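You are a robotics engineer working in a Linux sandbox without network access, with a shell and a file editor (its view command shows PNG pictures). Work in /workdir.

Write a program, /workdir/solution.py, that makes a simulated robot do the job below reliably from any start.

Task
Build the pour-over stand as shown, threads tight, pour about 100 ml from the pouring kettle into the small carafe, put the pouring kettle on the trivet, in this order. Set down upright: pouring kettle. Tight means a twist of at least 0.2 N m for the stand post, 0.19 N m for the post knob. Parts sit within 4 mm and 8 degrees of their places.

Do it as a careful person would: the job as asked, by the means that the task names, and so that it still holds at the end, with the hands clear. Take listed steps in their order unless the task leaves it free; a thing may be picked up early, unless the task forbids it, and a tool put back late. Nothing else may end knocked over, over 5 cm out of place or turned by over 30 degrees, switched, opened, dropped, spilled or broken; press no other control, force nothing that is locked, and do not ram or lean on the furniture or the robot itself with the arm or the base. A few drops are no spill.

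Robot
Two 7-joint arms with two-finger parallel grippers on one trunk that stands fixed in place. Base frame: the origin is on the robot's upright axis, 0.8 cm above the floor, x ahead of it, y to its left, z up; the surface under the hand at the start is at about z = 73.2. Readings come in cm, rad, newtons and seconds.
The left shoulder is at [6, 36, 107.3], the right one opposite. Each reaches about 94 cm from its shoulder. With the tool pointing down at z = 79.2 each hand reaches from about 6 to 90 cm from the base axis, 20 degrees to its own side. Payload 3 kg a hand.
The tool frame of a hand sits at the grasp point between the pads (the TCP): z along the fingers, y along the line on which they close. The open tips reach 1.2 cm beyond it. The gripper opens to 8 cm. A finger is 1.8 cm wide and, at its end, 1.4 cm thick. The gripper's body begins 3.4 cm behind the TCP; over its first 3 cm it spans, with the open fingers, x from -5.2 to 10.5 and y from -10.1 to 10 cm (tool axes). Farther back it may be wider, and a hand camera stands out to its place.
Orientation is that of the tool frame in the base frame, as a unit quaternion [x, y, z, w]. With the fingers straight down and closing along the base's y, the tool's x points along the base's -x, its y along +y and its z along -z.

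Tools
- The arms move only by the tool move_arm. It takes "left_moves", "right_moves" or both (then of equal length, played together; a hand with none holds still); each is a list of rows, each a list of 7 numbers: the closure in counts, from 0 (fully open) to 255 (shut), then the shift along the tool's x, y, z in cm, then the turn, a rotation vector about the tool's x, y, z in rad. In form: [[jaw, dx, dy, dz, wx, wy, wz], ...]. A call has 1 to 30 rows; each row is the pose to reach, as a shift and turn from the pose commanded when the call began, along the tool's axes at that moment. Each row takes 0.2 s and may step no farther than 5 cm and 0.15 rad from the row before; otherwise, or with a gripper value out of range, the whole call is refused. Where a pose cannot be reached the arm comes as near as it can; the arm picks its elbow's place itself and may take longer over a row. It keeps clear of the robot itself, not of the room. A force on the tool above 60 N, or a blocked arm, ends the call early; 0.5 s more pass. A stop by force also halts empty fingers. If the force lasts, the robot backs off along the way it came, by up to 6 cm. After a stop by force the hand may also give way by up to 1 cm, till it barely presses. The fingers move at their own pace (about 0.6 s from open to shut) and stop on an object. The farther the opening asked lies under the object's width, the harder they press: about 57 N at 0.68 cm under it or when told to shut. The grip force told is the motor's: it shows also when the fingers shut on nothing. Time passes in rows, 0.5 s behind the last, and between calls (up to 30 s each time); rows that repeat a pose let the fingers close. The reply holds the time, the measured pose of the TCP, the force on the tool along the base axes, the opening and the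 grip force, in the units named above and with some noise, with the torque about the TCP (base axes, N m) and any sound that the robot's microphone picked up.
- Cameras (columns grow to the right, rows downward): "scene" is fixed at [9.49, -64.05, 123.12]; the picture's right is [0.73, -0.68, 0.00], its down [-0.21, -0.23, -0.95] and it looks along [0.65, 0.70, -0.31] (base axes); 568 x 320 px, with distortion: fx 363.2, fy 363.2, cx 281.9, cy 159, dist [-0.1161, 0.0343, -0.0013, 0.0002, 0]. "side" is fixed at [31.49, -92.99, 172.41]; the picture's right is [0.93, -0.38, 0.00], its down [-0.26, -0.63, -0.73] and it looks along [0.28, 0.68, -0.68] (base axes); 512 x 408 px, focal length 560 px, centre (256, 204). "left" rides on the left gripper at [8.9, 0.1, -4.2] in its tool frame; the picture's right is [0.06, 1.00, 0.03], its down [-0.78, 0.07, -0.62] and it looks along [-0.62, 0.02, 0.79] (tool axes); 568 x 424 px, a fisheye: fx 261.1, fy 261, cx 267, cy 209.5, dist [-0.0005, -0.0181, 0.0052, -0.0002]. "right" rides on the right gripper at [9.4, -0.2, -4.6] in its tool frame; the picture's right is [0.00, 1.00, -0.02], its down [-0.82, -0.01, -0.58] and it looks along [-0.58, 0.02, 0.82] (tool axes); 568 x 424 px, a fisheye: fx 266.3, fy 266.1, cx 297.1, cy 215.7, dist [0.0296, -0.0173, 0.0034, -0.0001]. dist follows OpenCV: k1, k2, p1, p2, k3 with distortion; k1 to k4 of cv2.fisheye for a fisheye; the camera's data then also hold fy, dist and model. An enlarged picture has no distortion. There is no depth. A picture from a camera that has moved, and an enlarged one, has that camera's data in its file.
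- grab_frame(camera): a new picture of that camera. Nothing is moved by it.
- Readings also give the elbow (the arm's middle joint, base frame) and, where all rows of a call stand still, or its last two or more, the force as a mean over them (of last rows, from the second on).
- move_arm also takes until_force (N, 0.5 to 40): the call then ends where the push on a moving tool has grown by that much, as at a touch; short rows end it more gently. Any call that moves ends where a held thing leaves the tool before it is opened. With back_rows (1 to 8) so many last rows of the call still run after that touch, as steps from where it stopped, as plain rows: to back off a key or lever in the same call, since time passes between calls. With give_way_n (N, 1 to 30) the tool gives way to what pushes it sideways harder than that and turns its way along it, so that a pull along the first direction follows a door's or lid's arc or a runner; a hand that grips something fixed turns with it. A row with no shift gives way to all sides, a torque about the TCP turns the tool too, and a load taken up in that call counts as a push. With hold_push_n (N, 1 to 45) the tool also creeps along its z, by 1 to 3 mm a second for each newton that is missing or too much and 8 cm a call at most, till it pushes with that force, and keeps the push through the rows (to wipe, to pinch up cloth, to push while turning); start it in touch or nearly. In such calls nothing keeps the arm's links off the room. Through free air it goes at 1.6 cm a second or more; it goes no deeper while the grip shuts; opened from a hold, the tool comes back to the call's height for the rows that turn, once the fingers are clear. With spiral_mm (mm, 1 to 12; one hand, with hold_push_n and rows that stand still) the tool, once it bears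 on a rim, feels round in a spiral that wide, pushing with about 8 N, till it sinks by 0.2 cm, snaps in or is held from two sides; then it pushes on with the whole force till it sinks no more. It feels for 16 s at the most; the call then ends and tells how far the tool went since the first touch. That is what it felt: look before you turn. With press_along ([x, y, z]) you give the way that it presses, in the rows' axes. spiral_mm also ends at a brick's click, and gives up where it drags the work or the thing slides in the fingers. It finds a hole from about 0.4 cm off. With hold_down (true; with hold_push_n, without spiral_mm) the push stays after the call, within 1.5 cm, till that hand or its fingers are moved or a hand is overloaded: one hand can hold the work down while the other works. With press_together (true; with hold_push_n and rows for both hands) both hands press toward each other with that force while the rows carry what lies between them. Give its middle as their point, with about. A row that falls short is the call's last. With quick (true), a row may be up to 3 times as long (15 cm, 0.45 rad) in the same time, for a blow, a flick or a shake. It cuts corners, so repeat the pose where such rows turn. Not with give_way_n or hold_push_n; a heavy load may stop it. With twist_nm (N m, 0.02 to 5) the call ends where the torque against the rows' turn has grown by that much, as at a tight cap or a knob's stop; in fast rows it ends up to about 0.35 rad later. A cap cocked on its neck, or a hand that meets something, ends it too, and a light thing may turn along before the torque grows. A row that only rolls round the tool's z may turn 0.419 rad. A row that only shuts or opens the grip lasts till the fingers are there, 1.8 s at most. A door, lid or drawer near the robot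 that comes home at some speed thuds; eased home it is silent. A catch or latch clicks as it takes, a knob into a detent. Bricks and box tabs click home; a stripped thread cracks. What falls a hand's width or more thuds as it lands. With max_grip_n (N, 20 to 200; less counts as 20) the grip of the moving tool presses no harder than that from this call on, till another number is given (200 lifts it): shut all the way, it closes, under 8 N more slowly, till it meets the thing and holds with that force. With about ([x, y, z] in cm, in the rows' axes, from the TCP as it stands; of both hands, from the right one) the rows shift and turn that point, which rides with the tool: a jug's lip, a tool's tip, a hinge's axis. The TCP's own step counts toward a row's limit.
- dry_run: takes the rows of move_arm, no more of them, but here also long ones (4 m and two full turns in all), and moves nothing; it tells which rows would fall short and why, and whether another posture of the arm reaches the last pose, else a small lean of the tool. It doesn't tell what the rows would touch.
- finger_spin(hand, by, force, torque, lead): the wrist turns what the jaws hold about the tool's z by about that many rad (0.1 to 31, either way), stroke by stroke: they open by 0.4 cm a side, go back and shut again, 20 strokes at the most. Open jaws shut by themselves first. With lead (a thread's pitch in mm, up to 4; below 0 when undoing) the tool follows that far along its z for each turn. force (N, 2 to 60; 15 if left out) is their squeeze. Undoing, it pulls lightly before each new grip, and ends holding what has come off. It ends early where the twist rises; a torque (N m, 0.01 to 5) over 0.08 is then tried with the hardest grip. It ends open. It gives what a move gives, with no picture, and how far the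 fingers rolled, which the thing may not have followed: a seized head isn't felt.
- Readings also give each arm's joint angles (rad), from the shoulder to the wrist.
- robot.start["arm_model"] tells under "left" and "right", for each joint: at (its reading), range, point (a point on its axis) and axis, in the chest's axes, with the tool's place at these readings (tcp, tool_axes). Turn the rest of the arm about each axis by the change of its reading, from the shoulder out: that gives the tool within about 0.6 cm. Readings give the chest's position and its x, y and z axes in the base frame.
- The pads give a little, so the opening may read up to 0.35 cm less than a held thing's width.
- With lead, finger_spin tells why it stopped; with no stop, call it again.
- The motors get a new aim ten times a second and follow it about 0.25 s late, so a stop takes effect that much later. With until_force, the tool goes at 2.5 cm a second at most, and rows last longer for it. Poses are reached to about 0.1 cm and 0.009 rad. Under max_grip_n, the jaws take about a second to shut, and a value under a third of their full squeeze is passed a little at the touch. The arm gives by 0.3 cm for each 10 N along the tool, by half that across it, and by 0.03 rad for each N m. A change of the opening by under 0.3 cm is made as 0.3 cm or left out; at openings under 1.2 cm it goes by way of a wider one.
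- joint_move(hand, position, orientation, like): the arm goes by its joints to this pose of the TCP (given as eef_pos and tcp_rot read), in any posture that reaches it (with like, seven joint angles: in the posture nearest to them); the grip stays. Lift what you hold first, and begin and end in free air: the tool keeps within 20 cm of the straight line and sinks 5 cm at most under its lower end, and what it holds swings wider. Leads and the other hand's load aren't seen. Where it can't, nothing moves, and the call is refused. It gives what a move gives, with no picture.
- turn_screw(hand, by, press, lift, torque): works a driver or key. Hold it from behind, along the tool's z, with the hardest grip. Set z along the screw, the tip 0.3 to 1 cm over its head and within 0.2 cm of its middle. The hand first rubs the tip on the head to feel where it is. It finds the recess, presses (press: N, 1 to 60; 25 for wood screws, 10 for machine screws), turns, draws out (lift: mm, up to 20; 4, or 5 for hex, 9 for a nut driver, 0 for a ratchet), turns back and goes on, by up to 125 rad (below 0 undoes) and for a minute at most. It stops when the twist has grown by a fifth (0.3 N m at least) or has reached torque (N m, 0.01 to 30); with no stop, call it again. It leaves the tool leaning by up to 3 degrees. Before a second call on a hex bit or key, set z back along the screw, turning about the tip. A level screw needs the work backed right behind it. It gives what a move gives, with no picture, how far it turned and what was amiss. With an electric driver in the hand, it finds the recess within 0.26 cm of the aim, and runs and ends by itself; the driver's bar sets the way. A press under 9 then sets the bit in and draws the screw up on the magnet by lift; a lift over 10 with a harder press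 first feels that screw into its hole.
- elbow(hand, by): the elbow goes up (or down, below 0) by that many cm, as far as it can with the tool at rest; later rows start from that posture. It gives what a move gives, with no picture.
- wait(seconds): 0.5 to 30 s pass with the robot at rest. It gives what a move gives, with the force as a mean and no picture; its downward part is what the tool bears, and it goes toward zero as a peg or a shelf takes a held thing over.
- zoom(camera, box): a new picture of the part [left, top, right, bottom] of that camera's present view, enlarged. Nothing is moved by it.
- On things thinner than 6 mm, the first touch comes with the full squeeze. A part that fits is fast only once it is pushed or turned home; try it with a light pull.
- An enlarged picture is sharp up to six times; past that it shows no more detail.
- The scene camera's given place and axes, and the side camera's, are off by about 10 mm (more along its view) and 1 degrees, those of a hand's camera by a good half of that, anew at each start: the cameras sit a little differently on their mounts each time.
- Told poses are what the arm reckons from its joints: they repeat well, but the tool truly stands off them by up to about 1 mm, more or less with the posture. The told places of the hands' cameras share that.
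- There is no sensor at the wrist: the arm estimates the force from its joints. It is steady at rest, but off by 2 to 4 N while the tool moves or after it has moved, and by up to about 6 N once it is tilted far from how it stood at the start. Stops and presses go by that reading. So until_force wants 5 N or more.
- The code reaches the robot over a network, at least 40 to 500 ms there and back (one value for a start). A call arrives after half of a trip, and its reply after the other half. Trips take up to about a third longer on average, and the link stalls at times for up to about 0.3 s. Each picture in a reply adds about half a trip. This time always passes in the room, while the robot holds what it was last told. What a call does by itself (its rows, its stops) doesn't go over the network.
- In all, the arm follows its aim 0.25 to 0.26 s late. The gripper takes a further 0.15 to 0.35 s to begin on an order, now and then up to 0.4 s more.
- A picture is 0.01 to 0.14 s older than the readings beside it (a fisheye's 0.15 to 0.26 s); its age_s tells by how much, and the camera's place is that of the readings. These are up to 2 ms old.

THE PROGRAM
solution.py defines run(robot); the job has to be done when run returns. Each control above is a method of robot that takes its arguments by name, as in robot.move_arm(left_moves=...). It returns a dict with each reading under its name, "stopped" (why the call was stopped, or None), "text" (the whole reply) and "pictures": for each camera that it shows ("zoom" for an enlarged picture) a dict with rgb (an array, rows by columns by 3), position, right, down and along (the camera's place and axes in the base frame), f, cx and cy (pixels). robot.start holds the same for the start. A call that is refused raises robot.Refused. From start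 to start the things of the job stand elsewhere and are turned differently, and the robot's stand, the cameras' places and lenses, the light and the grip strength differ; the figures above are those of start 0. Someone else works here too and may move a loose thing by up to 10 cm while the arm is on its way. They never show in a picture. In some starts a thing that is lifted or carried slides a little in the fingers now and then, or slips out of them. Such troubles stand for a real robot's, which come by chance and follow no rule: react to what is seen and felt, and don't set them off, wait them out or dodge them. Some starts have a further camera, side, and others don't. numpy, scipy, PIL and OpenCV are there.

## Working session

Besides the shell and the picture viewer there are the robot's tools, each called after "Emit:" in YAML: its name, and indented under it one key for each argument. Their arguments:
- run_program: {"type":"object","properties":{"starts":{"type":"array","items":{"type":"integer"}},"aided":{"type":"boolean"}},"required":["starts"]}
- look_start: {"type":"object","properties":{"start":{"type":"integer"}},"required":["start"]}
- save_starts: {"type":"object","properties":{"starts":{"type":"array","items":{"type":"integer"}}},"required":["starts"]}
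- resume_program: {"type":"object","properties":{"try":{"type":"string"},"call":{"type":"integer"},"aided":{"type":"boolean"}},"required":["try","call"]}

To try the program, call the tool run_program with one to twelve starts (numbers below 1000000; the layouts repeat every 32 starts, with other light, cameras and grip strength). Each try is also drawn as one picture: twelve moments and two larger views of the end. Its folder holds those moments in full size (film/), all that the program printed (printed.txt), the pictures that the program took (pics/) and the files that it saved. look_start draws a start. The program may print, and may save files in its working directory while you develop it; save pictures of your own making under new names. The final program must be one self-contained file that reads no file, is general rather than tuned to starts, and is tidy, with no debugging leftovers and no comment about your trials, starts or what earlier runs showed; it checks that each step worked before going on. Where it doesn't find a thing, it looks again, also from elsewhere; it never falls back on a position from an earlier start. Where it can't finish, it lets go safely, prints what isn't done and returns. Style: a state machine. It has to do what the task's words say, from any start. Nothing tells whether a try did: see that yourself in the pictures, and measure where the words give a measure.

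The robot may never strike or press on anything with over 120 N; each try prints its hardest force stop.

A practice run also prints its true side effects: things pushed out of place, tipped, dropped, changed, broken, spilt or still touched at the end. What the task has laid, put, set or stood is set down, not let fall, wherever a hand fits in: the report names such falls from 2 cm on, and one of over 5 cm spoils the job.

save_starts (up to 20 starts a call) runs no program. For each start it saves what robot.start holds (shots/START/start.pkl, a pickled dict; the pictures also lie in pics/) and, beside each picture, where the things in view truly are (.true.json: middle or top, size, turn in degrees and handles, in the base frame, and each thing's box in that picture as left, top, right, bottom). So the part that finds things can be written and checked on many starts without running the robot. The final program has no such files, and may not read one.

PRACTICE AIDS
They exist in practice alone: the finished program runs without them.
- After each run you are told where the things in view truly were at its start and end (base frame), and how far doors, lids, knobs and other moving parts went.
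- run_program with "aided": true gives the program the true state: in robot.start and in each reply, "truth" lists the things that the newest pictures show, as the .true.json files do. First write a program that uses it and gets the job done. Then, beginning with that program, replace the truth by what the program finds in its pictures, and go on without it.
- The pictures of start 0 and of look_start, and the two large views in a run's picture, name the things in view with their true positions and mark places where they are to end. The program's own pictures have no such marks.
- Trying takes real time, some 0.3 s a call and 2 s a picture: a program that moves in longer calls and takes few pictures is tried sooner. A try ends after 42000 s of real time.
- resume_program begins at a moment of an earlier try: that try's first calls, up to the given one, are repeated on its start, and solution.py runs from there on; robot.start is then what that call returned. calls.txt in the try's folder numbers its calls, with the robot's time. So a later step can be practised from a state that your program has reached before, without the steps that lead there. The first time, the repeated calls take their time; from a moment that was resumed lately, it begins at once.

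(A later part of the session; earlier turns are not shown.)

```bash
cd /workdir && ls && wc -l src/* tools/* && cat solution.py
```

```text
data
pics
runs
shots
solution.py
src
start0
tmp
tools
      0 src/__pycache__
     87 src/a_geometry.py
    111 src/b_shapes.py
     46 src/c_things.py
     58 src/e_kinematics.py
     69 src/x_explore.py
     25 src/x_head.py
     17 tools/mont.py
     19 tools/rect.py
      7 tools/showlog.py
     35 tools/siftba.py
    474 totalwc: src/__pycache__: Is a directory
```

```bash
cd /workdir && cat src/a_geometry.py src/b_shapes.py src/c_things.py src/e_kinematics.py
```

```text
import cv2
import numpy as np
from scipy import ndimage
from scipy.spatial.transform import Rotation

UP = np.array([0.0, 0.0, 1.0])


# ---------------------------------------------------------------- geometry (cm, rad; poses are 4x4)

def unit(v):
    v = np.asarray(v, float)
    return v / np.maximum(np.linalg.norm(v, axis=-1, keepdims=True), 1e-12)


def norm(v):
    return np.linalg.norm(v, axis=-1)


def wrap(angle):
    return (angle + np.pi) % (2 * np.pi) - np.pi


def heading(angle):
    return np.stack([np.cos(angle), np.sin(angle), np.zeros_like(angle)], -1)


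def pose(position=(0, 0, 0), rotation=np.eye(3)):
    position, rotation = np.asarray(position, float), np.asarray(rotation, float)
    out = np.zeros(np.broadcast_shapes(position.shape[:-1], rotation.shape[:-2]) + (4, 4))
    out[..., :3, :3], out[..., :3, 3], out[..., 3, 3] = rotation, position, 1
    return out


def shift(x=0.0, y=0.0, z=0.0):
    return pose(np.stack(np.broadcast_arrays(x, y, z), -1))


def turn(x=0.0, y=0.0, z=0.0):
    vector = np.stack(np.broadcast_arrays(x, y, z), -1).astype(float)
    matrices = Rotation.from_rotvec(vector.reshape(-1, 3)).as_matrix()
    return pose(rotation=matrices.reshape(vector.shape[:-1] + (3, 3)))


def rotvec(poses):
    vectors = Rotation.from_matrix(poses[..., :3, :3].reshape(-1, 3, 3)).as_rotvec()
    return vectors.reshape(poses.shape[:-2] + (3,))


def inverse(poses):
    back = np.swapaxes(poses[..., :3, :3], -1, -2)
    return pose(-(back @ poses[..., :3, 3:])[..., 0], back)


def place(poses):
    return poses[..., :3, 3]


def yaw_of(poses):
    return np.arctan2(poses[..., 1, 0], poses[..., 0, 0])


def apply(poses, points):
    """Points (n, 3) carried by one pose, or by each of many."""
    points = np.asarray(points, float)
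    if points.ndim == 1:
        return poses[..., :3, :3] @ points + place(poses)
    return points @ np.swapaxes(poses[..., :3, :3], -1, -2) + poses[..., None, :3, 3]


def frame(position, z_axis, x_hint):
    """The pose with this z axis whose x axis is nearest to the hint."""
    z, hint = np.broadcast_arrays(unit(z_axis), np.asarray(x_hint, float))
    y = unit(np.cross(z, hint))
    return pose(position, np.stack([np.cross(y, z), y, z], -1))


def blend(a, b, share):
    """The pose that share of the straight way from a to b."""
    out = a @ turn(*np.moveaxis(rotvec(inverse(a) @ b) * share, -1, 0))
    out[..., :3, 3] = place(a) + (place(b) - place(a)) * share
    return out


def apart(a, b):
    """Distance and angle between poses."""
    return norm(place(a) - place(b)), norm(rotvec(inverse(a) @ b))
from a_geometry import *


# ---------------------------------------------------------------- shapes

def lathe(profile, at=np.eye(4), sides=48):
    """Rings of a solid of revolution; the (radius, height) profile runs outward, up and inward."""
    around = heading(np.arange(sides) * 2 * np.pi / sides)
    return np.array([apply(at, around * max(r, 1e-3) + UP * z) for r, z in profile])


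def plate(discs, profile, sides=64):
    """Rings round the hull of discs (x, y, radius), one for each (inset, height); inset None is a cap."""
    discs = np.array(discs, float)
    around = heading((np.arange(sides) + 0.5) * 2 * np.pi / sides)
    outer = discs[np.argmax(around[:, :2] @ discs[:, :2].T + discs[:, 2], 1)]
    outline = outer * [1, 1, 0] + around * outer[:, 2:]
    cap = outline.mean(0) + 1e-3 * (outline - outline.mean(0))
    return np.array([(cap if inset is None else outline - around * inset) + UP * z for inset, z in profile])


def block(low, high, radius=0.02, sides=16):
    discs = [(x, y, radius) for x in (low[0] + radius, high[0] - radius) for y in (low[1] + radius, high[1] - radius)]
    return plate(discs, [(None, low[2]), (0, low[2]), (0, high[2]), (None, high[2])], sides)


def tube(line, sides=20):
    """Rings along a line of (x, z, radius) in the xz plane."""
    line = np.array(line, float)
    middles = np.stack([line[:, 0], 0 * line[:, 0], line[:, 1]], -1)
    ways = np.gradient(middles, axis=0)
    return np.array([lathe([(r, 0)], frame(m, w, [0, 1, 0]), sides)[0] for m, w, r in zip(middles, ways, line[:, 2])])


def spread(count):
    """For items cut into these numbers of pieces: each piece's item and the share at its middle."""
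    item = np.repeat(np.arange(len(count)), count)
    return item, (np.arange(len(item)) - np.repeat(np.cumsum(count) - count, count) + 0.5) / count[item]


def thin_out(points, spacing):
    return np.unique(np.round(points / spacing).astype(int), axis=0, return_index=True)[1]


class Shape:
    """A rigid thing made of (rings, tone) skins: its edges, its surface and the distance to it."""

    def __init__(self, *skins, fine=0.2):
        self.fine, self.grid = fine, None
        edges, faces = zip(*(self._skin(rings, tone) for rings, tone in skins))
        self.edge, self.tangent, self.side_a, self.side_b, self.length = (np.concatenate(v) for v in zip(*edges))
        self.surface, self.normal, self.tone = (np.concatenate(v) for v in zip(*faces))
        self.sharp = np.sum(self.side_a * self.side_b, -1) < 0.77
        self.low, self.high = self.surface.min(0), self.surface.max(0)
        self.middle = (self.low + self.high) / 2
        self.radius = norm(self.surface - self.middle).max()
        self.hull = self.surface[thin_out(self.surface, 1.0)]

    def _skin(self, rings, tone):
        ahead = np.roll(rings, -1, 1)
        facing = unit(np.cross(ahead[1:] - rings[:-1], rings[1:] - ahead[:-1]))
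        rims = np.concatenate([-facing[:1], facing, -facing[-1:]])
        pairs = ((rings, rings[:-1]), (ahead, rings[1:]), (rims[:-1], np.roll(facing, 1, 1)), (rims[1:], facing))
        start, end, side_a, side_b = (np.concatenate([v.reshape(-1, 3) for v in pair]) for pair in pairs)
        length = norm(end - start)
        count = np.ceil((length - 0.02) / (1.5 * self.fine)).astype(int)
        i, share = spread(count)
        edges = (start[i] + (end - start)[i] * share[:, None], unit(end - start)[i], side_a[i], side_b[i],
                 length[i] / count[i])
        a, b, c, d = (v.reshape(-1, 3) for v in (rings[:-1], ahead[:-1], rings[1:], ahead[1:]))
        i, share = spread(np.ceil(norm(c - a) / (0.7 * self.fine)).astype(int))
        start, end = a[i] + (c - a)[i] * share[:, None], b[i] + (d - b)[i] * share[:, None]
        j, share = spread(np.ceil(norm(end - start) / (0.7 * self.fine)).astype(int))
        return edges, (start[j] + (end - start)[j] * share[:, None], facing.reshape(-1, 3)[i[j]], np.full(len(j), tone))

    def distance(self, points):
        """Distance from the surface, for points in the shape's frame."""
        pad = np.full(3, 12 * self.fine)
        if self.grid is None:
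            free = np.ones(np.ceil((self.high - self.low + 2 * pad) / self.fine).astype(int) + 2, bool)
            free[tuple(np.round((self.surface - self.low + pad) / self.fine).astype(int).T)] = False
            self.grid = (ndimage.distance_transform_edt(free) * self.fine).astype(np.float32)
        near = np.clip(points, self.low - pad, self.high + pad)
        cell = ((near - self.low + pad) / self.fine + 0.5).astype(int)
        inner = self.grid[cell[..., 0], cell[..., 1], cell[..., 2]]
        return np.maximum(inner, norm(points - np.clip(points, self.low, self.high)))

    def hides(self, points, eye):
        """Which points the shape hides from the eye (all in the shape's frame)."""
        way = unit(eye - points)
        along = np.sum((self.middle - points) * way, -1)
        half = np.sqrt(np.maximum(self.radius ** 2 - norm(points + way * along[:, None] - self.middle) ** 2, 0))
        gone, end = np.maximum(along - half, 0), np.minimum(along + half, norm(eye - points))
        hidden = np.zeros(len(points), bool)
        live = np.flatnonzero(gone < end)
        while len(live):
            gap = self.distance(points[live] + way[live] * gone[live, None])
            hidden[live] = gap < 0.5 * self.fine
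            gone[live] += np.maximum(gap - self.fine, 0.4 * self.fine)
            live = live[~hidden[live] & (gone[live] < end[live])]
        return hidden

    def contour(self, eye):
        """The edges in sight from the eye: points, tangents, outward normals and weights."""
        sight = eye - self.edge
        front_a, front_b = np.sum(self.side_a * sight, -1) > 0, np.sum(self.side_b * sight, -1) > 0
        i = np.flatnonzero((front_a != front_b) | (self.sharp & front_a))
        outward = unit(self.side_a[i] + self.side_b[i])
        seen = ~self.hides(self.edge[i] + (1.6 * outward + 2 * unit(sight[i])) * self.fine, eye)
        weight = self.length[i] * np.where(front_a[i] != front_b[i], 1.0, 0.4)
        return self.edge[i][seen], self.tangent[i][seen], outward[seen], weight[seen]
from b_shapes import *


# ---------------------------------------------------------------- the things of the job, each with its foot at z = 0

PLAIN, BLACK, WHITE, WOOD, WARM, GREEN, GLASS = range(7)

BASE_TOP, RECESS_FLOOR, STUD_TOP, STUD_X, RECESS_X = 1.8, 1.4, 3.0, -6.25, 3.05
SPAN = RECESS_X - STUD_X
PAD_FLOOR, POST_SHOULDER, POST_TOP, ARM_TOP, HUB_TOP, FLANGE, TRIVET_TOP = 1.0, 14.8, 17.9, 1.0, 2.0, 2.0, 0.8
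CARAFE_INSIDE = [(1.7, 9.0), (2.4, 7.0), (3.0, 4.6), (2.95, 1.4), (2.15, 0.35), (0, 0.35)]
KETTLE_INSIDE = [(3.1, 10.0), (4.0, 0.9), (3.9, 0.3), (0, 0.3)]
HANDLE = frame([-8.8, 0, 2.25], [1.15, 0, 6.15], [1, 0, 0])
SPOUT = [(4.0, 1.6, 0.55), (4.9, 1.65, 0.55), (5.6, 2.1, 0.55), (6.2, 3.1, 0.53), (6.75, 4.8, 0.5), (7.15, 6.5, 0.48),
         (7.6, 7.9, 0.46), (8.3, 8.95, 0.44), (9.1, 9.42, 0.43), (9.8, 9.45, 0.42), (10.7, 9.15, 0.4)]


def build_shapes():
    corners = [(x, y, 1.8) for x in (-7.45, 7.45) for y in (-4.2, 4.2)]
    base = plate(corners, [(None, 0), (0, 0), (0, BASE_TOP - 0.06)])
    recess = plate([(RECESS_X, 0, 3.08)], [(0, BASE_TOP), (0, RECESS_FLOOR), (None, RECESS_FLOOR)])
    ring = plate([(SPAN, 0, 2.3)], [(0, 0), (0, ARM_TOP)])
    blade = plate([(0, 0, 1.3), (SPAN, 0, 2.95)], [(0, 0), (0, ARM_TOP - 0.04)])
    return {
        "base": Shape((np.concatenate([base, recess]), BLACK),
                      (lathe([(0.47, BASE_TOP), (0.45, STUD_TOP), (0, STUD_TOP)], shift(STUD_X), 16), PLAIN)),
        "trivet": Shape((lathe([(0, 0), (5, 0), (5, 0.7), (0, TRIVET_TOP)], sides=64), BLACK)),
        "cork pad": Shape((lathe([(0, 0), (3, 0), (3, 1), (2.95, 1.4), (2.8, 1.4), (2.6, PAD_FLOOR), (0, PAD_FLOOR)]), WARM),
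                          fine=0.1),
        "carafe": Shape((lathe([(0, 0), (2.45, 0), (3.25, 1.3), (3.35, 2.5), (3.35, 4.6), (3.1, 5.8), (2.6, 7.4), (2.02, 9),
                                (2.02, 10.3), (2.2, 11), (2.65, 12.1), (2.3, 12.2), (1.7, 10.3)] + CARAFE_INSIDE), GLASS)),
        "post": Shape((lathe([(0, 0), (1.9, 0), (1.9, 0.3), (1.2, 1.3)], sides=32), WARM),
                      (lathe([(1.1, 1.3), (1.1, POST_SHOULDER), (0.5, POST_SHOULDER)], sides=32), WOOD),
                      (lathe([(0.5, POST_SHOULDER), (0.48, POST_TOP), (0, POST_TOP)], sides=24), PLAIN), fine=0.15),
        "brass arm": Shape((np.concatenate([ring[:1], blade, ring[::-1]]), WARM),
                           (lathe([(1.3, ARM_TOP), (1.3, HUB_TOP), (0.62, HUB_TOP), (0.56, 0)], sides=32), WARM), fine=0.15),
        "knob": Shape((lathe([(0, 0), (1.39, 0), (1.39, 1.35), (1.18, 1.72), (0.6, 1.86), (0, 1.9)], sides=32), BLACK), fine=0.1),
        "dripper": Shape((lathe([(0, 0), (2.2, 0), (2.2, FLANGE), (2.9, FLANGE), (2.9, 2.5), (2.35, 2.5), (2.45, 2.85),
                                 (4.68, 6.92), (4.5, 7.05)], sides=64), GREEN),
                         (lathe([(4.5, 7.05), (2.1, 2.9), (0.7, 0.6)], sides=64), WHITE)),
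        "kettle": Shape((lathe([(0, 0), (4.1, 0), (4.22, 0.9), (3.3, 9.8)], sides=64), WHITE),
                        (lathe([(3.3, 9.8), (3.35, 10.1)] + KETTLE_INSIDE, sides=64), PLAIN),
                        (lathe([(0, 0), (1.02, 0), (1.02, 6.25), (0, 6.25)], HANDLE, 24), WOOD),
                        (tube([(-7.6, 8.4, 0.38), (-7.2, 8.85, 0.38), (-6.7, 9.05, 0.38), (-3.6, 8.7, 0.38)]), BLACK),
                        (tube(SPOUT), WHITE)),
    }
from a_geometry import *


# ---------------------------------------------------------------- kinematics

STRETCHED = 0.48


class Chain:
    """One arm's joints, from the robot's arm model. Works on many postures at once."""

    def __init__(self, start, side):
        model = start["arm_model"][side]
        chest = pose(start["chest position"], np.transpose(start["chest axes"]))
        self.home = np.array(model["at"])
        self.low, self.high = np.transpose(model["range"])
        self.points = apply(chest, model["point"])
        self.axes = unit(model["axis"]) @ chest[:3, :3].T
        self.tool = chest @ frame(model["tcp"], model["tool_axes"][2], model["tool_axes"][0])
        self.cross = np.array([np.cross(np.eye(3), axis) for axis in self.axes])

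    def forward(self, q):
        """The tool's pose, and a point on each joint's axis with that axis."""
        rotation, offset = np.tile(np.eye(3), (len(q), 1, 1)), np.zeros((len(q), 3))
        points, axes = np.empty((2, len(q), 7, 3))
        for j, cross in enumerate(self.cross):
            angle = (q[:, j] - self.home[j])[:, None, None]
            points[:, j], axes[:, j] = rotation @ self.points[j] + offset, rotation @ self.axes[j]
            rotation = rotation @ (np.eye(3) + np.sin(angle) * cross + (1 - np.cos(angle)) * (cross @ cross))
            offset = points[:, j] - rotation @ self.points[j]
        return pose(offset, rotation) @ self.tool, points, axes

    def step(self, q, goals, damping=1e-4, drift=None):
        """The least joint motion toward the goals (as the robot's own solver takes it), and the error before it."""
        tools, points, axes = self.forward(q)
        error = np.concatenate([(place(goals) - place(tools)) / 100, rotvec(goals @ inverse(tools))], -1)[..., None]
        across = np.concatenate([np.cross(axes, place(tools)[:, None] - points) / 100, axes], -1)
        jacobian = np.swapaxes(across, 1, 2)
        drift = np.zeros(q.shape + (1,)) if drift is None else drift[..., None]
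        change = across @ np.linalg.solve(jacobian @ across + damping * np.eye(6), error - jacobian @ drift) + drift
        return change[..., 0], norm(error[:, :3, 0]) * 100 + norm(error[:, 3:, 0]) * 10

    def slack(self, q):
        """How far each posture is from a joint's end or from a stretched arm."""
        return np.minimum(np.minimum(q - self.low, self.high - q).min(-1), q[..., 3] - STRETCHED)

    def solve(self, goals, seeds, rounds=40):
        """Postures for the goals that keep off the joints' ends, and which of them arrive."""
        q = np.array(np.broadcast_to(seeds, (len(goals), 7)))
        low, high = self.low + 0.02, self.high - 0.02
        low[3] = STRETCHED
        for i in range(rounds):
            drift = np.maximum(self.low + 0.6 - q, 0) - np.maximum(q - self.high + 0.6, 0)
            drift[:, 2] -= 0.15 * np.sin(q[:, 2]) * np.sin(q[:, 1]) ** 2
            settling = i >= rounds - 8
            change, miss = self.step(q, goals, 1e-4 if settling else 2e-3, None if settling else 0.5 * drift)
            q = np.clip(q + change * np.minimum(1, 0.5 / (norm(change)[:, None] + 1e-9)), low, high)
        return q, miss < 0.05
```

```bash
cd /workdir && cat src/x_explore.py src/x_head.py tools/mont.py tools/showlog.py; ls runs; cat runs/011_start10/calls.txt | tail -20
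```

```text
# dev-only minimal helpers for exploration
from a_geometry import *
import pickle
class X:
    def __init__(s, robot):
        s.r=robot; s.last=robot.start; s.pics=[]; s.log=[]
        s.cmd={h:s.meas(h) for h in ('left','right')}
        s.jaw={h:(0 if robot.start[h+'_grasp_force']<3 else 255) for h in ('left','right')}
    def meas(s,h):
        return pose(s.last[h+'_eef_pos'],Rotation.from_quat(s.last[h+'_tcp_rot']).as_matrix())
    def note(s,r):
        s.last=r; s.log.append({k:v for k,v in r.items() if k!='pictures'}); return r
    def say(s,h,tag=''):
        r=s.last
        std=('left','right','chest','time_s','text','pictures','stopped','truth')
        print(tag,'t',r['time_s'],r[h+'_eef_pos'],'F',r.get(h+'_mean force',r[h+'_force']),'M',r[h+'_torque'],'gap',r[h+'_finger_gap'],r[h+'_grasp_force'],r['stopped'] or '',{k:v for k,v in r.items() if not k.startswith(std)} or '')
    def go(s,h,T,step=4.0,astep=0.14,**kw):
        d,a=apart(s.cmd[h],T); n=int(max(1,np.ceil(d/step),np.ceil(a/astep)))
        P=[blend(s.cmd[h],T,(i+1)/n) for i in range(n)]
        while P:
            c,P=P[:20],P[20:]
            rel=inverse(s.cmd[h])@np.array(c)
            rows=[[int(s.jaw[h])]+[float(v) for v in np.r_[place(t),rotvec(t)]] for t in rel]
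            r=s.note(s.r.move_arm(**{h+'_moves':rows},**kw)); s.cmd[h]=c[-1]
            if r['stopped']: s.cmd[h]=s.meas(h); break
        e=apart(s.meas(h),T)
        if not r['stopped'] and (e[0]>0.3 or e[1]>0.03): print('off',h,e, r['text'].split('\n')[-1]); s.cmd[h]=s.meas(h)
        return r
    def grip(s,h,gap,**kw):
        s.jaw[h]=int(np.clip(round(255*(1-gap/8)),0,255))
        return s.note(s.r.move_arm(**{h+'_moves':[[s.jaw[h],0,0,0,0,0,0]]},**kw))
    def still(s,h,n=3,**kw):
        r=s.note(s.r.move_arm(**{h+'_moves':[[s.jaw[h],0,0,0,0,0,0]]*n},**kw))
        if kw: s.cmd[h]=s.meas(h)
        return r
    def keep(s,p,cam,tag,r):
        p=dict(p); p['cam']=cam; p['tag']=tag; p['state']={k:v for k,v in s.last.items() if k not in('pictures','text','arm_model')}; p['truth']=r.get('truth'); s.pics.append(p); return p
    def grab(s,cam,tag=''):
        r=s.r.grab_frame(camera=cam); return s.keep(r['pictures'][cam],cam,tag,r)
    def zoom(s,cam,box,tag=''):
        r=s.r.zoom(camera=cam,box=[int(b) for b in box]); return s.keep(r['pictures']['zoom'],cam,tag,r)
    def setup(s,start):
        s.lens=start['pictures']; s.mount={}
        for h in ('left','right'):
            s.mount[h]=inverse(pose(start[h+'_eef_pos'],Rotation.from_quat(start[h+'_tcp_rot']).as_matrix()))@campose(s.lens[h])
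    def zoom_at(s,cam,P,radius,tag=''):
        C=s.meas(cam)@s.mount[cam] if cam in s.mount else campose(s.lens[cam])
        p=s.lens[cam]; pc=apply(inverse(C),np.array(P,float)); uv=lens(p,pc); w=p['f']*radius/norm(pc)
        H,W=p['rgb'].shape[:2]
        return s.zoom(cam,[max(0,uv[0]-w),max(0,uv[1]-w),min(W,uv[0]+w),min(H,uv[1]+w)],tag)
    def view(s,h,P,dist,az,el,roll=0.):
        """camera looks at P, from azimuth az (direction of looking), elevation el"""
        d=heading(np.radians(az))*np.cos(np.radians(el))-UP*np.sin(np.radians(el))
        C=frame(np.array(P)-d*dist,d,heading(np.radians(az)+np.pi/2))@turn(z=np.radians(roll))
        return C@inverse(s.mount[h])
    def save(s): pickle.dump((s.pics,s.log),open('data.pkl','wb'))
def campose(p):
    R=np.stack([p['right'],p['down'],p['along']],1); u,_,v=np.linalg.svd(R); return pose(p['position'],u@v)
def lens(p,pc):
    x,y,z=np.moveaxis(pc,-1,0); m=p.get('model')
    if m=='fisheye':
        r=np.hypot(x,y)+1e-9; t=np.arctan2(r,z); k=p['dist']; t2=t*t
        g=t*(1+t2*(k[0]+t2*(k[1]+t2*(k[2]+t2*k[3]))))/r; a,b=x*g,y*g
    else:
        a,b=x/z,y/z
        if m=='radial':
            k1,k2,p1,p2,k3=p['dist']; r2=a*a+b*b; g=1+r2*(k1+r2*(k2+r2*k3))
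            a,b=a*g+2*p1*a*b+p2*(r2+2*a*a), b*g+p1*(r2+2*b*b)+2*p2*a*b
    return np.stack([p['f']*a+p['cx'],p.get('fy',p['f'])*b+p['cy']],-1)
from x_explore import *
H=lambda d:heading(np.radians(float(d)))
def down(p,cam=180): return frame(p,-UP,H(cam))
class E(X):
    def __init__(s,robot,start,h='left'):
        super().__init__(robot); s.setup(pickle.load(open(f'/workdir/shots/{start}/start.pkl','rb'))); s.h=h; s.T={}
    def truth(s,cam='scene'):
        s.T.update({t['name']:t for t in s.grab(cam)['truth'] if 'centre' in t}); return s.T
    def obs(s,p,r=5,*names,cam=None):
        q=s.zoom_at(cam or ('right' if s.h=='left' else 'left'),p,r); s.T.update({t['name']:t for t in q['truth'] if 'centre' in t})
        if names: print('   ',[(n,s.T[n]['centre'],s.T[n]['yaw'],s.T[n]['tilt'],s.T[n]['foot_top_z']) for n in names if n in s.T])
    def ok(s):
        if any('stops so far' in k or 'out of reach' in k for k in s.last): s.say(s.h,'ABORT'); raise SystemError(s.last['text'][-300:])
    def to(s,T,**k): s.go(s.h,T,**k); s.ok()
    def pick(s,G,gap=8,back=6,up=10,**k):
        h=s.h; s.grip(h,gap); s.to(shift(z=up)@G@shift(z=-back)); s.to(G@shift(z=-back),step=1.5); s.to(G,step=1); s.still(h); s.say(h,'at'); s.grip(h,0,**k); s.say(h,'grip'); s.to(shift(z=3)@G,step=1); s.still(h); s.say(h,'lifted')
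    def dry(s,*Ts):
        C=inverse(s.cmd[s.h]); t=s.r.dry_run(**{s.h+'_moves':[[0]+list(np.r_[place(C@q),rotvec(C@q)]) for q in Ts]})['text']; print('dry',t); return t.startswith('every')
    def jm(s,T,start=10):
        from e_kinematics import Chain
        c=Chain(pickle.load(open(f'/workdir/shots/{start}/start.pkl','rb')),s.h); q0=np.array(s.last[s.h+'_joint angles'])
        q,ok=c.solve(np.tile(T,(60,1,1)),np.random.default_rng(0).uniform(c.low,c.high,(60,7))*[.4,.5,.5,1,1,1,1])
        sc=np.minimum(c.slack(q),0.5)*10-norm(q-q0)*0.3+0.05*c.forward(q)[1][:,3,2]-100*~ok; q=q[np.argmax(sc)]; t=s.last['time_s']
        s.note(s.r.joint_move(hand=s.h,position=list(place(T)),orientation=list(Rotation.from_matrix(T[:3,:3]).as_quat()),like=list(q))); s.cmd[s.h]=T
        print('jm',np.round(q0,2),np.round(q,2),s.last[s.h+'_joint angles'],s.last['time_s']-t,np.round(apart(T,s.meas(s.h)),3))
import sys, cv2, numpy as np
def mont(files, out, cols=2, scale=1.0, rot=False, labels=True):
    ims=[cv2.imread(f) if isinstance(f,str) else f for f in files]
    if rot: ims=[i[::-1,::-1].copy() for i in ims]
    if scale!=1: ims=[cv2.resize(i,None,fx=scale,fy=scale,interpolation=cv2.INTER_CUBIC if scale>1 else cv2.INTER_AREA) for i in ims]
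    h=max(i.shape[0] for i in ims); w=max(i.shape[1] for i in ims)
    rows=(len(ims)+cols-1)//cols
    M=np.zeros((rows*h,cols*w,3),np.uint8)
    for k,i in enumerate(ims):
        r,c=divmod(k,cols); M[r*h:r*h+i.shape[0],c*w:c*w+i.shape[1]]=i
        if labels and isinstance(files[k],str):
            cv2.putText(M,'/'.join(files[k].split('/')[-3:]).replace('/pics',''),(c*w+3,r*h+12),0,0.4,(0,255,255),1)
    cv2.imwrite(out,M)
if __name__=='__main__':
    import argparse
    p=argparse.ArgumentParser(); p.add_argument('out'); p.add_argument('files',nargs='+'); p.add_argument('-c',type=int,default=2); p.add_argument('-s',type=float,default=1); p.add_argument('-r',action='store_true')
    a=p.parse_args(); mont(a.files,a.out,a.c,a.s,a.r)
import pickle,sys
pics,log=pickle.load(open(sys.argv[1]+'/data.pkl','rb'))
std={'stopped','text','time_s','truth','chest position','chest axes'}|{h+k for h in('left','right') for k in ['_eef_pos','_tcp_rot','_force','_mean force','_torque','_finger_gap','_grasp_force','_joint angles','_elbow'," joints allow a turn about the tool's z of"]}
for i,r in enumerate(log):
    h='left' if "left joints allow a turn about the tool's z of" in r else 'right'
    if h+'_mean force' in r: continue
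    print(i,r['time_s'],h[0],r[h+'_eef_pos'],r[h+'_joint angles'],r['stopped'] or '',[v for k,v in r.items() if k not in std] or '')
001_start0
003_start0
004_start0
005_start0
006_start10
007_start10
008_start10
009_start10
010_start10
011_start10
108 289.0 s move_arm
109 291.3 s move_arm
110 293.1 s move_arm
111 293.4 s zoom
112 296.1 s move_arm
113 296.3 s zoom
114 362.7 s finger_spin
115 363.0 s zoom
116 427.2 s finger_spin
117 428.9 s move_arm
118 434.1 s joint_move
119 436.4 s move_arm
120 436.7 s dry_run
121 437.0 s dry_run
122 441.1 s move_arm
123 441.4 s zoom
124 489.2 s finger_spin
125 489.5 s zoom
126 492.9 s move_arm
127 493.3 s zoom
```

```bash
cd /workdir && cat solution.py; ls runs/011_start10 runs/011_start10/film; cat runs/011_start10/printed.txt; ls shots/10 shots/10/pics; cat shots/10/pics/*scene*.true.json
```

```text
import sys; sys.path.insert(0,'/workdir/src')
from x_head import *
def run(robot):
    x=E(robot,10,'right'); h='right'; z=74.0; x.jaw['left']=128
    try:
        by=-68; stud=np.array([70.7,24.0,z]); rec=stud+9.3*H(by); ring=rec+UP*16.9
        e=np.radians(15); d=H(22)*np.cos(e)-UP*np.sin(e)
        S=frame(ring-H(22)*(2.95+1.35)+UP*0.2,d,-UP)
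        x.grip(h,0); x.jm(shift(z=8)@S@shift(z=-12)); x.to(S@shift(z=-6),step=1.5)
        C=inverse(x.cmd[h])
        for name,v in (('up',UP),('radial',-H(by))):
            Ts=[shift(*(v*k*0.5))@S for k in range(24)]
            print(name,robot.dry_run(right_moves=[[255]+list(np.r_[place(C@q),rotvec(C@q)]) for q in Ts])['text'])
        x.to(S,step=.4,until_force=6); x.say(h,'stop'); print(x.last['right_joint angles'],x.last['left_joint angles'])
        x.obs(stud+UP*18,18,'post knob','brass arm',cam='scene')
        for i in range(2):
            x.note(robot.finger_spin(hand='left',by=25,force=30,torque=0.26,lead=1.5)); x.say('left','spin'); x.say(h); x.obs(stud+UP*18,18,'post knob','brass arm','stand post','stand base',cam='scene'); print(x.last['left_joint angles'])
            if x.last['stopped']: break
        x.to(S@shift(z=-12),step=1); x.obs(stud+UP*18,18,'post knob','brass arm','stand post','stand base',cam='scene')
    finally: x.save()
runs/011_start10:
calls.txt
data.pkl
film
film.png
pics
printed.txt
solution.py

runs/011_start10/film:
00_194s.png
01_239s.png
02_239s.png
03_253s.png
04_268s.png
05_282s.png
06_282s.png
07_363s.png
08_427s.png
09_489s.png
10_489s.png
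11_493s.png
jm [ 0.19  0.27  0.15  1.86  0.63  0.87 -1.4 ] [ 1.51  0.47 -0.84  1.93 -2.52  0.38 -3.29] [1.497, 0.469, -0.829, 1.93, -2.517, 0.386, -3.306] 5.2000000000000455 [0.039 0.002]
up every row is in reach
radial every row is in reach
stop t 441.1 [70.15, 13.76, 91.09] F [-6.2, 1.4, 0.5] M [-0.06, -0.43, -0.47] gap 0.0 37.8  
[1.161, 0.953, -0.639, 1.396, -2.515, 0.311, -3.15] [-0.426, 0.586, 0.702, 1.752, -0.436, 0.963, -3.585]
    [('post knob', [70.7, 24.0, 93.6], 61.0, 0, [92.7, 94.6]), ('brass arm', [72.8, 19.0, 91.3], -68.0, 3, [89.9, 92.7])]
spin t 489.2 [70.7, 23.96, 93.74] F [-0.33, 0.17, 0.77] M [0.1, -0.14, 0.16] gap 4.03 0.0 the twist at the wrist rose to the torque asked for {'fingers rolled': 6.597, 'strokes': 5}
 t 489.2 [70.13, 13.75, 91.1] F [-5.33, 1.8, 0.13] M [0.0, -0.39, -0.53] gap 0.0 37.9 the twist at the wrist rose to the torque asked for {'fingers rolled': 6.597, 'strokes': 5}
    [('post knob', [70.8, 24.0, 93.5], 60.0, 0, [92.5, 94.4]), ('brass arm', [72.7, 19.0, 91.5], -68.0, 0, [90.5, 92.5]), ('stand post', [70.8, 24.0, 84.8], -167.0, 0, [75.8, 93.7]), ('stand base', [73.0, 18.4, 75.5], -68.0, 0, [74.0, 77.0])]
[-0.03, 0.483, 0.237, 1.765, -0.133, 0.908, -0.998]
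    [('post knob', [70.8, 24.0, 93.5], 60.0, 0, [92.5, 94.4]), ('brass arm', [72.7, 19.0, 91.5], -68.0, 0, [90.5, 92.5]), ('stand post', [70.8, 24.0, 84.8], -167.0, 0, [75.8, 93.7]), ('stand base', [73.0, 18.4, 75.5], -68.0, 0, [74.0, 77.0])]
shots/10:
pics
start.pkl

shots/10/pics:
000_left.json
000_left.png
000_left.true.json
000_right.json
000_right.png
000_right.true.json
000_scene.json
000_scene.png
000_scene.true.json
000_side.json
000_side.png
000_side.true.json
{"time_s": 0.0, "things": [{"name": "cork pad", "centre": [54.7, 26.9, 74.7], "size": [6.0, 6.0, 1.4], "yaw": -76.0, "tilt": 0, "foot_top_z": [74.0, 75.4], "box": [224, 169, 248, 186]}, {"name": "small carafe", "centre": [76.6, 37.3, 80.2], "size": [6.7, 6.5, 12.3], "yaw": -38.0, "tilt": 0, "foot_top_z": [74.0, 86.3], "box": [292, 109, 315, 155]}, {"name": "brass arm", "centre": [58.3, 14.7, 75.0], "size": [13.6, 5.9, 2.0], "yaw": -75.0, "tilt": 0, "foot_top_z": [74.0, 76.0], "box": [243, 183, 281, 220]}, {"name": "cone dripper", "centre": [71.3, 48.0, 77.6], "size": [9.4, 9.2, 7.1], "yaw": -47.0, "tilt": 0, "foot_top_z": [74.0, 81.2], "box": [261, 112, 291, 142]}, {"name": "stand post", "centre": [51.6, 42.5, 75.4], "size": [3.8, 3.8, 17.9], "yaw": 131.0, "tilt": 93, "foot_top_z": [73.0, 77.8], "box": [192, 143, 244, 163]}, {"name": "post knob", "centre": [69.7, 35.9, 75.0], "size": [2.8, 2.8, 1.9], "yaw": -145.0, "tilt": 0, "foot_top_z": [74.0, 75.9], "box": [276, 150, 287, 159]}, {"name": "pouring kettle", "centre": [72.8, -8.3, 79.1], "size": [20.8, 8.4, 10.2], "yaw": -158.0, "tilt": 0, "foot_top_z": [74.0, 84.3], "handles": [[64.6, -11.6, 79.5]], "box": [319, 196, 399, 273]}, {"name": "trivet", "top": [64.6, 0.1, 74.8], "size": [9.2, 9.2], "yaw": -168.0}, {"name": "trivet", "centre": [64.6, 0.1, 74.4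], "size": [10.0, 10.0, 0.8], "yaw": -78.0, "tilt": 0, "foot_top_z": [74.0, 74.8], "box": [281, 220, 330, 253]}]}
```

```bash
cd /workdir && python tools/mont.py tmp/a.png start0/pics/000_scene.png start0/pics/000_side.png start0/pics/000_left.png start0/pics/000_right.png -c 2 -s 1.4
```

```text
(no output)
```

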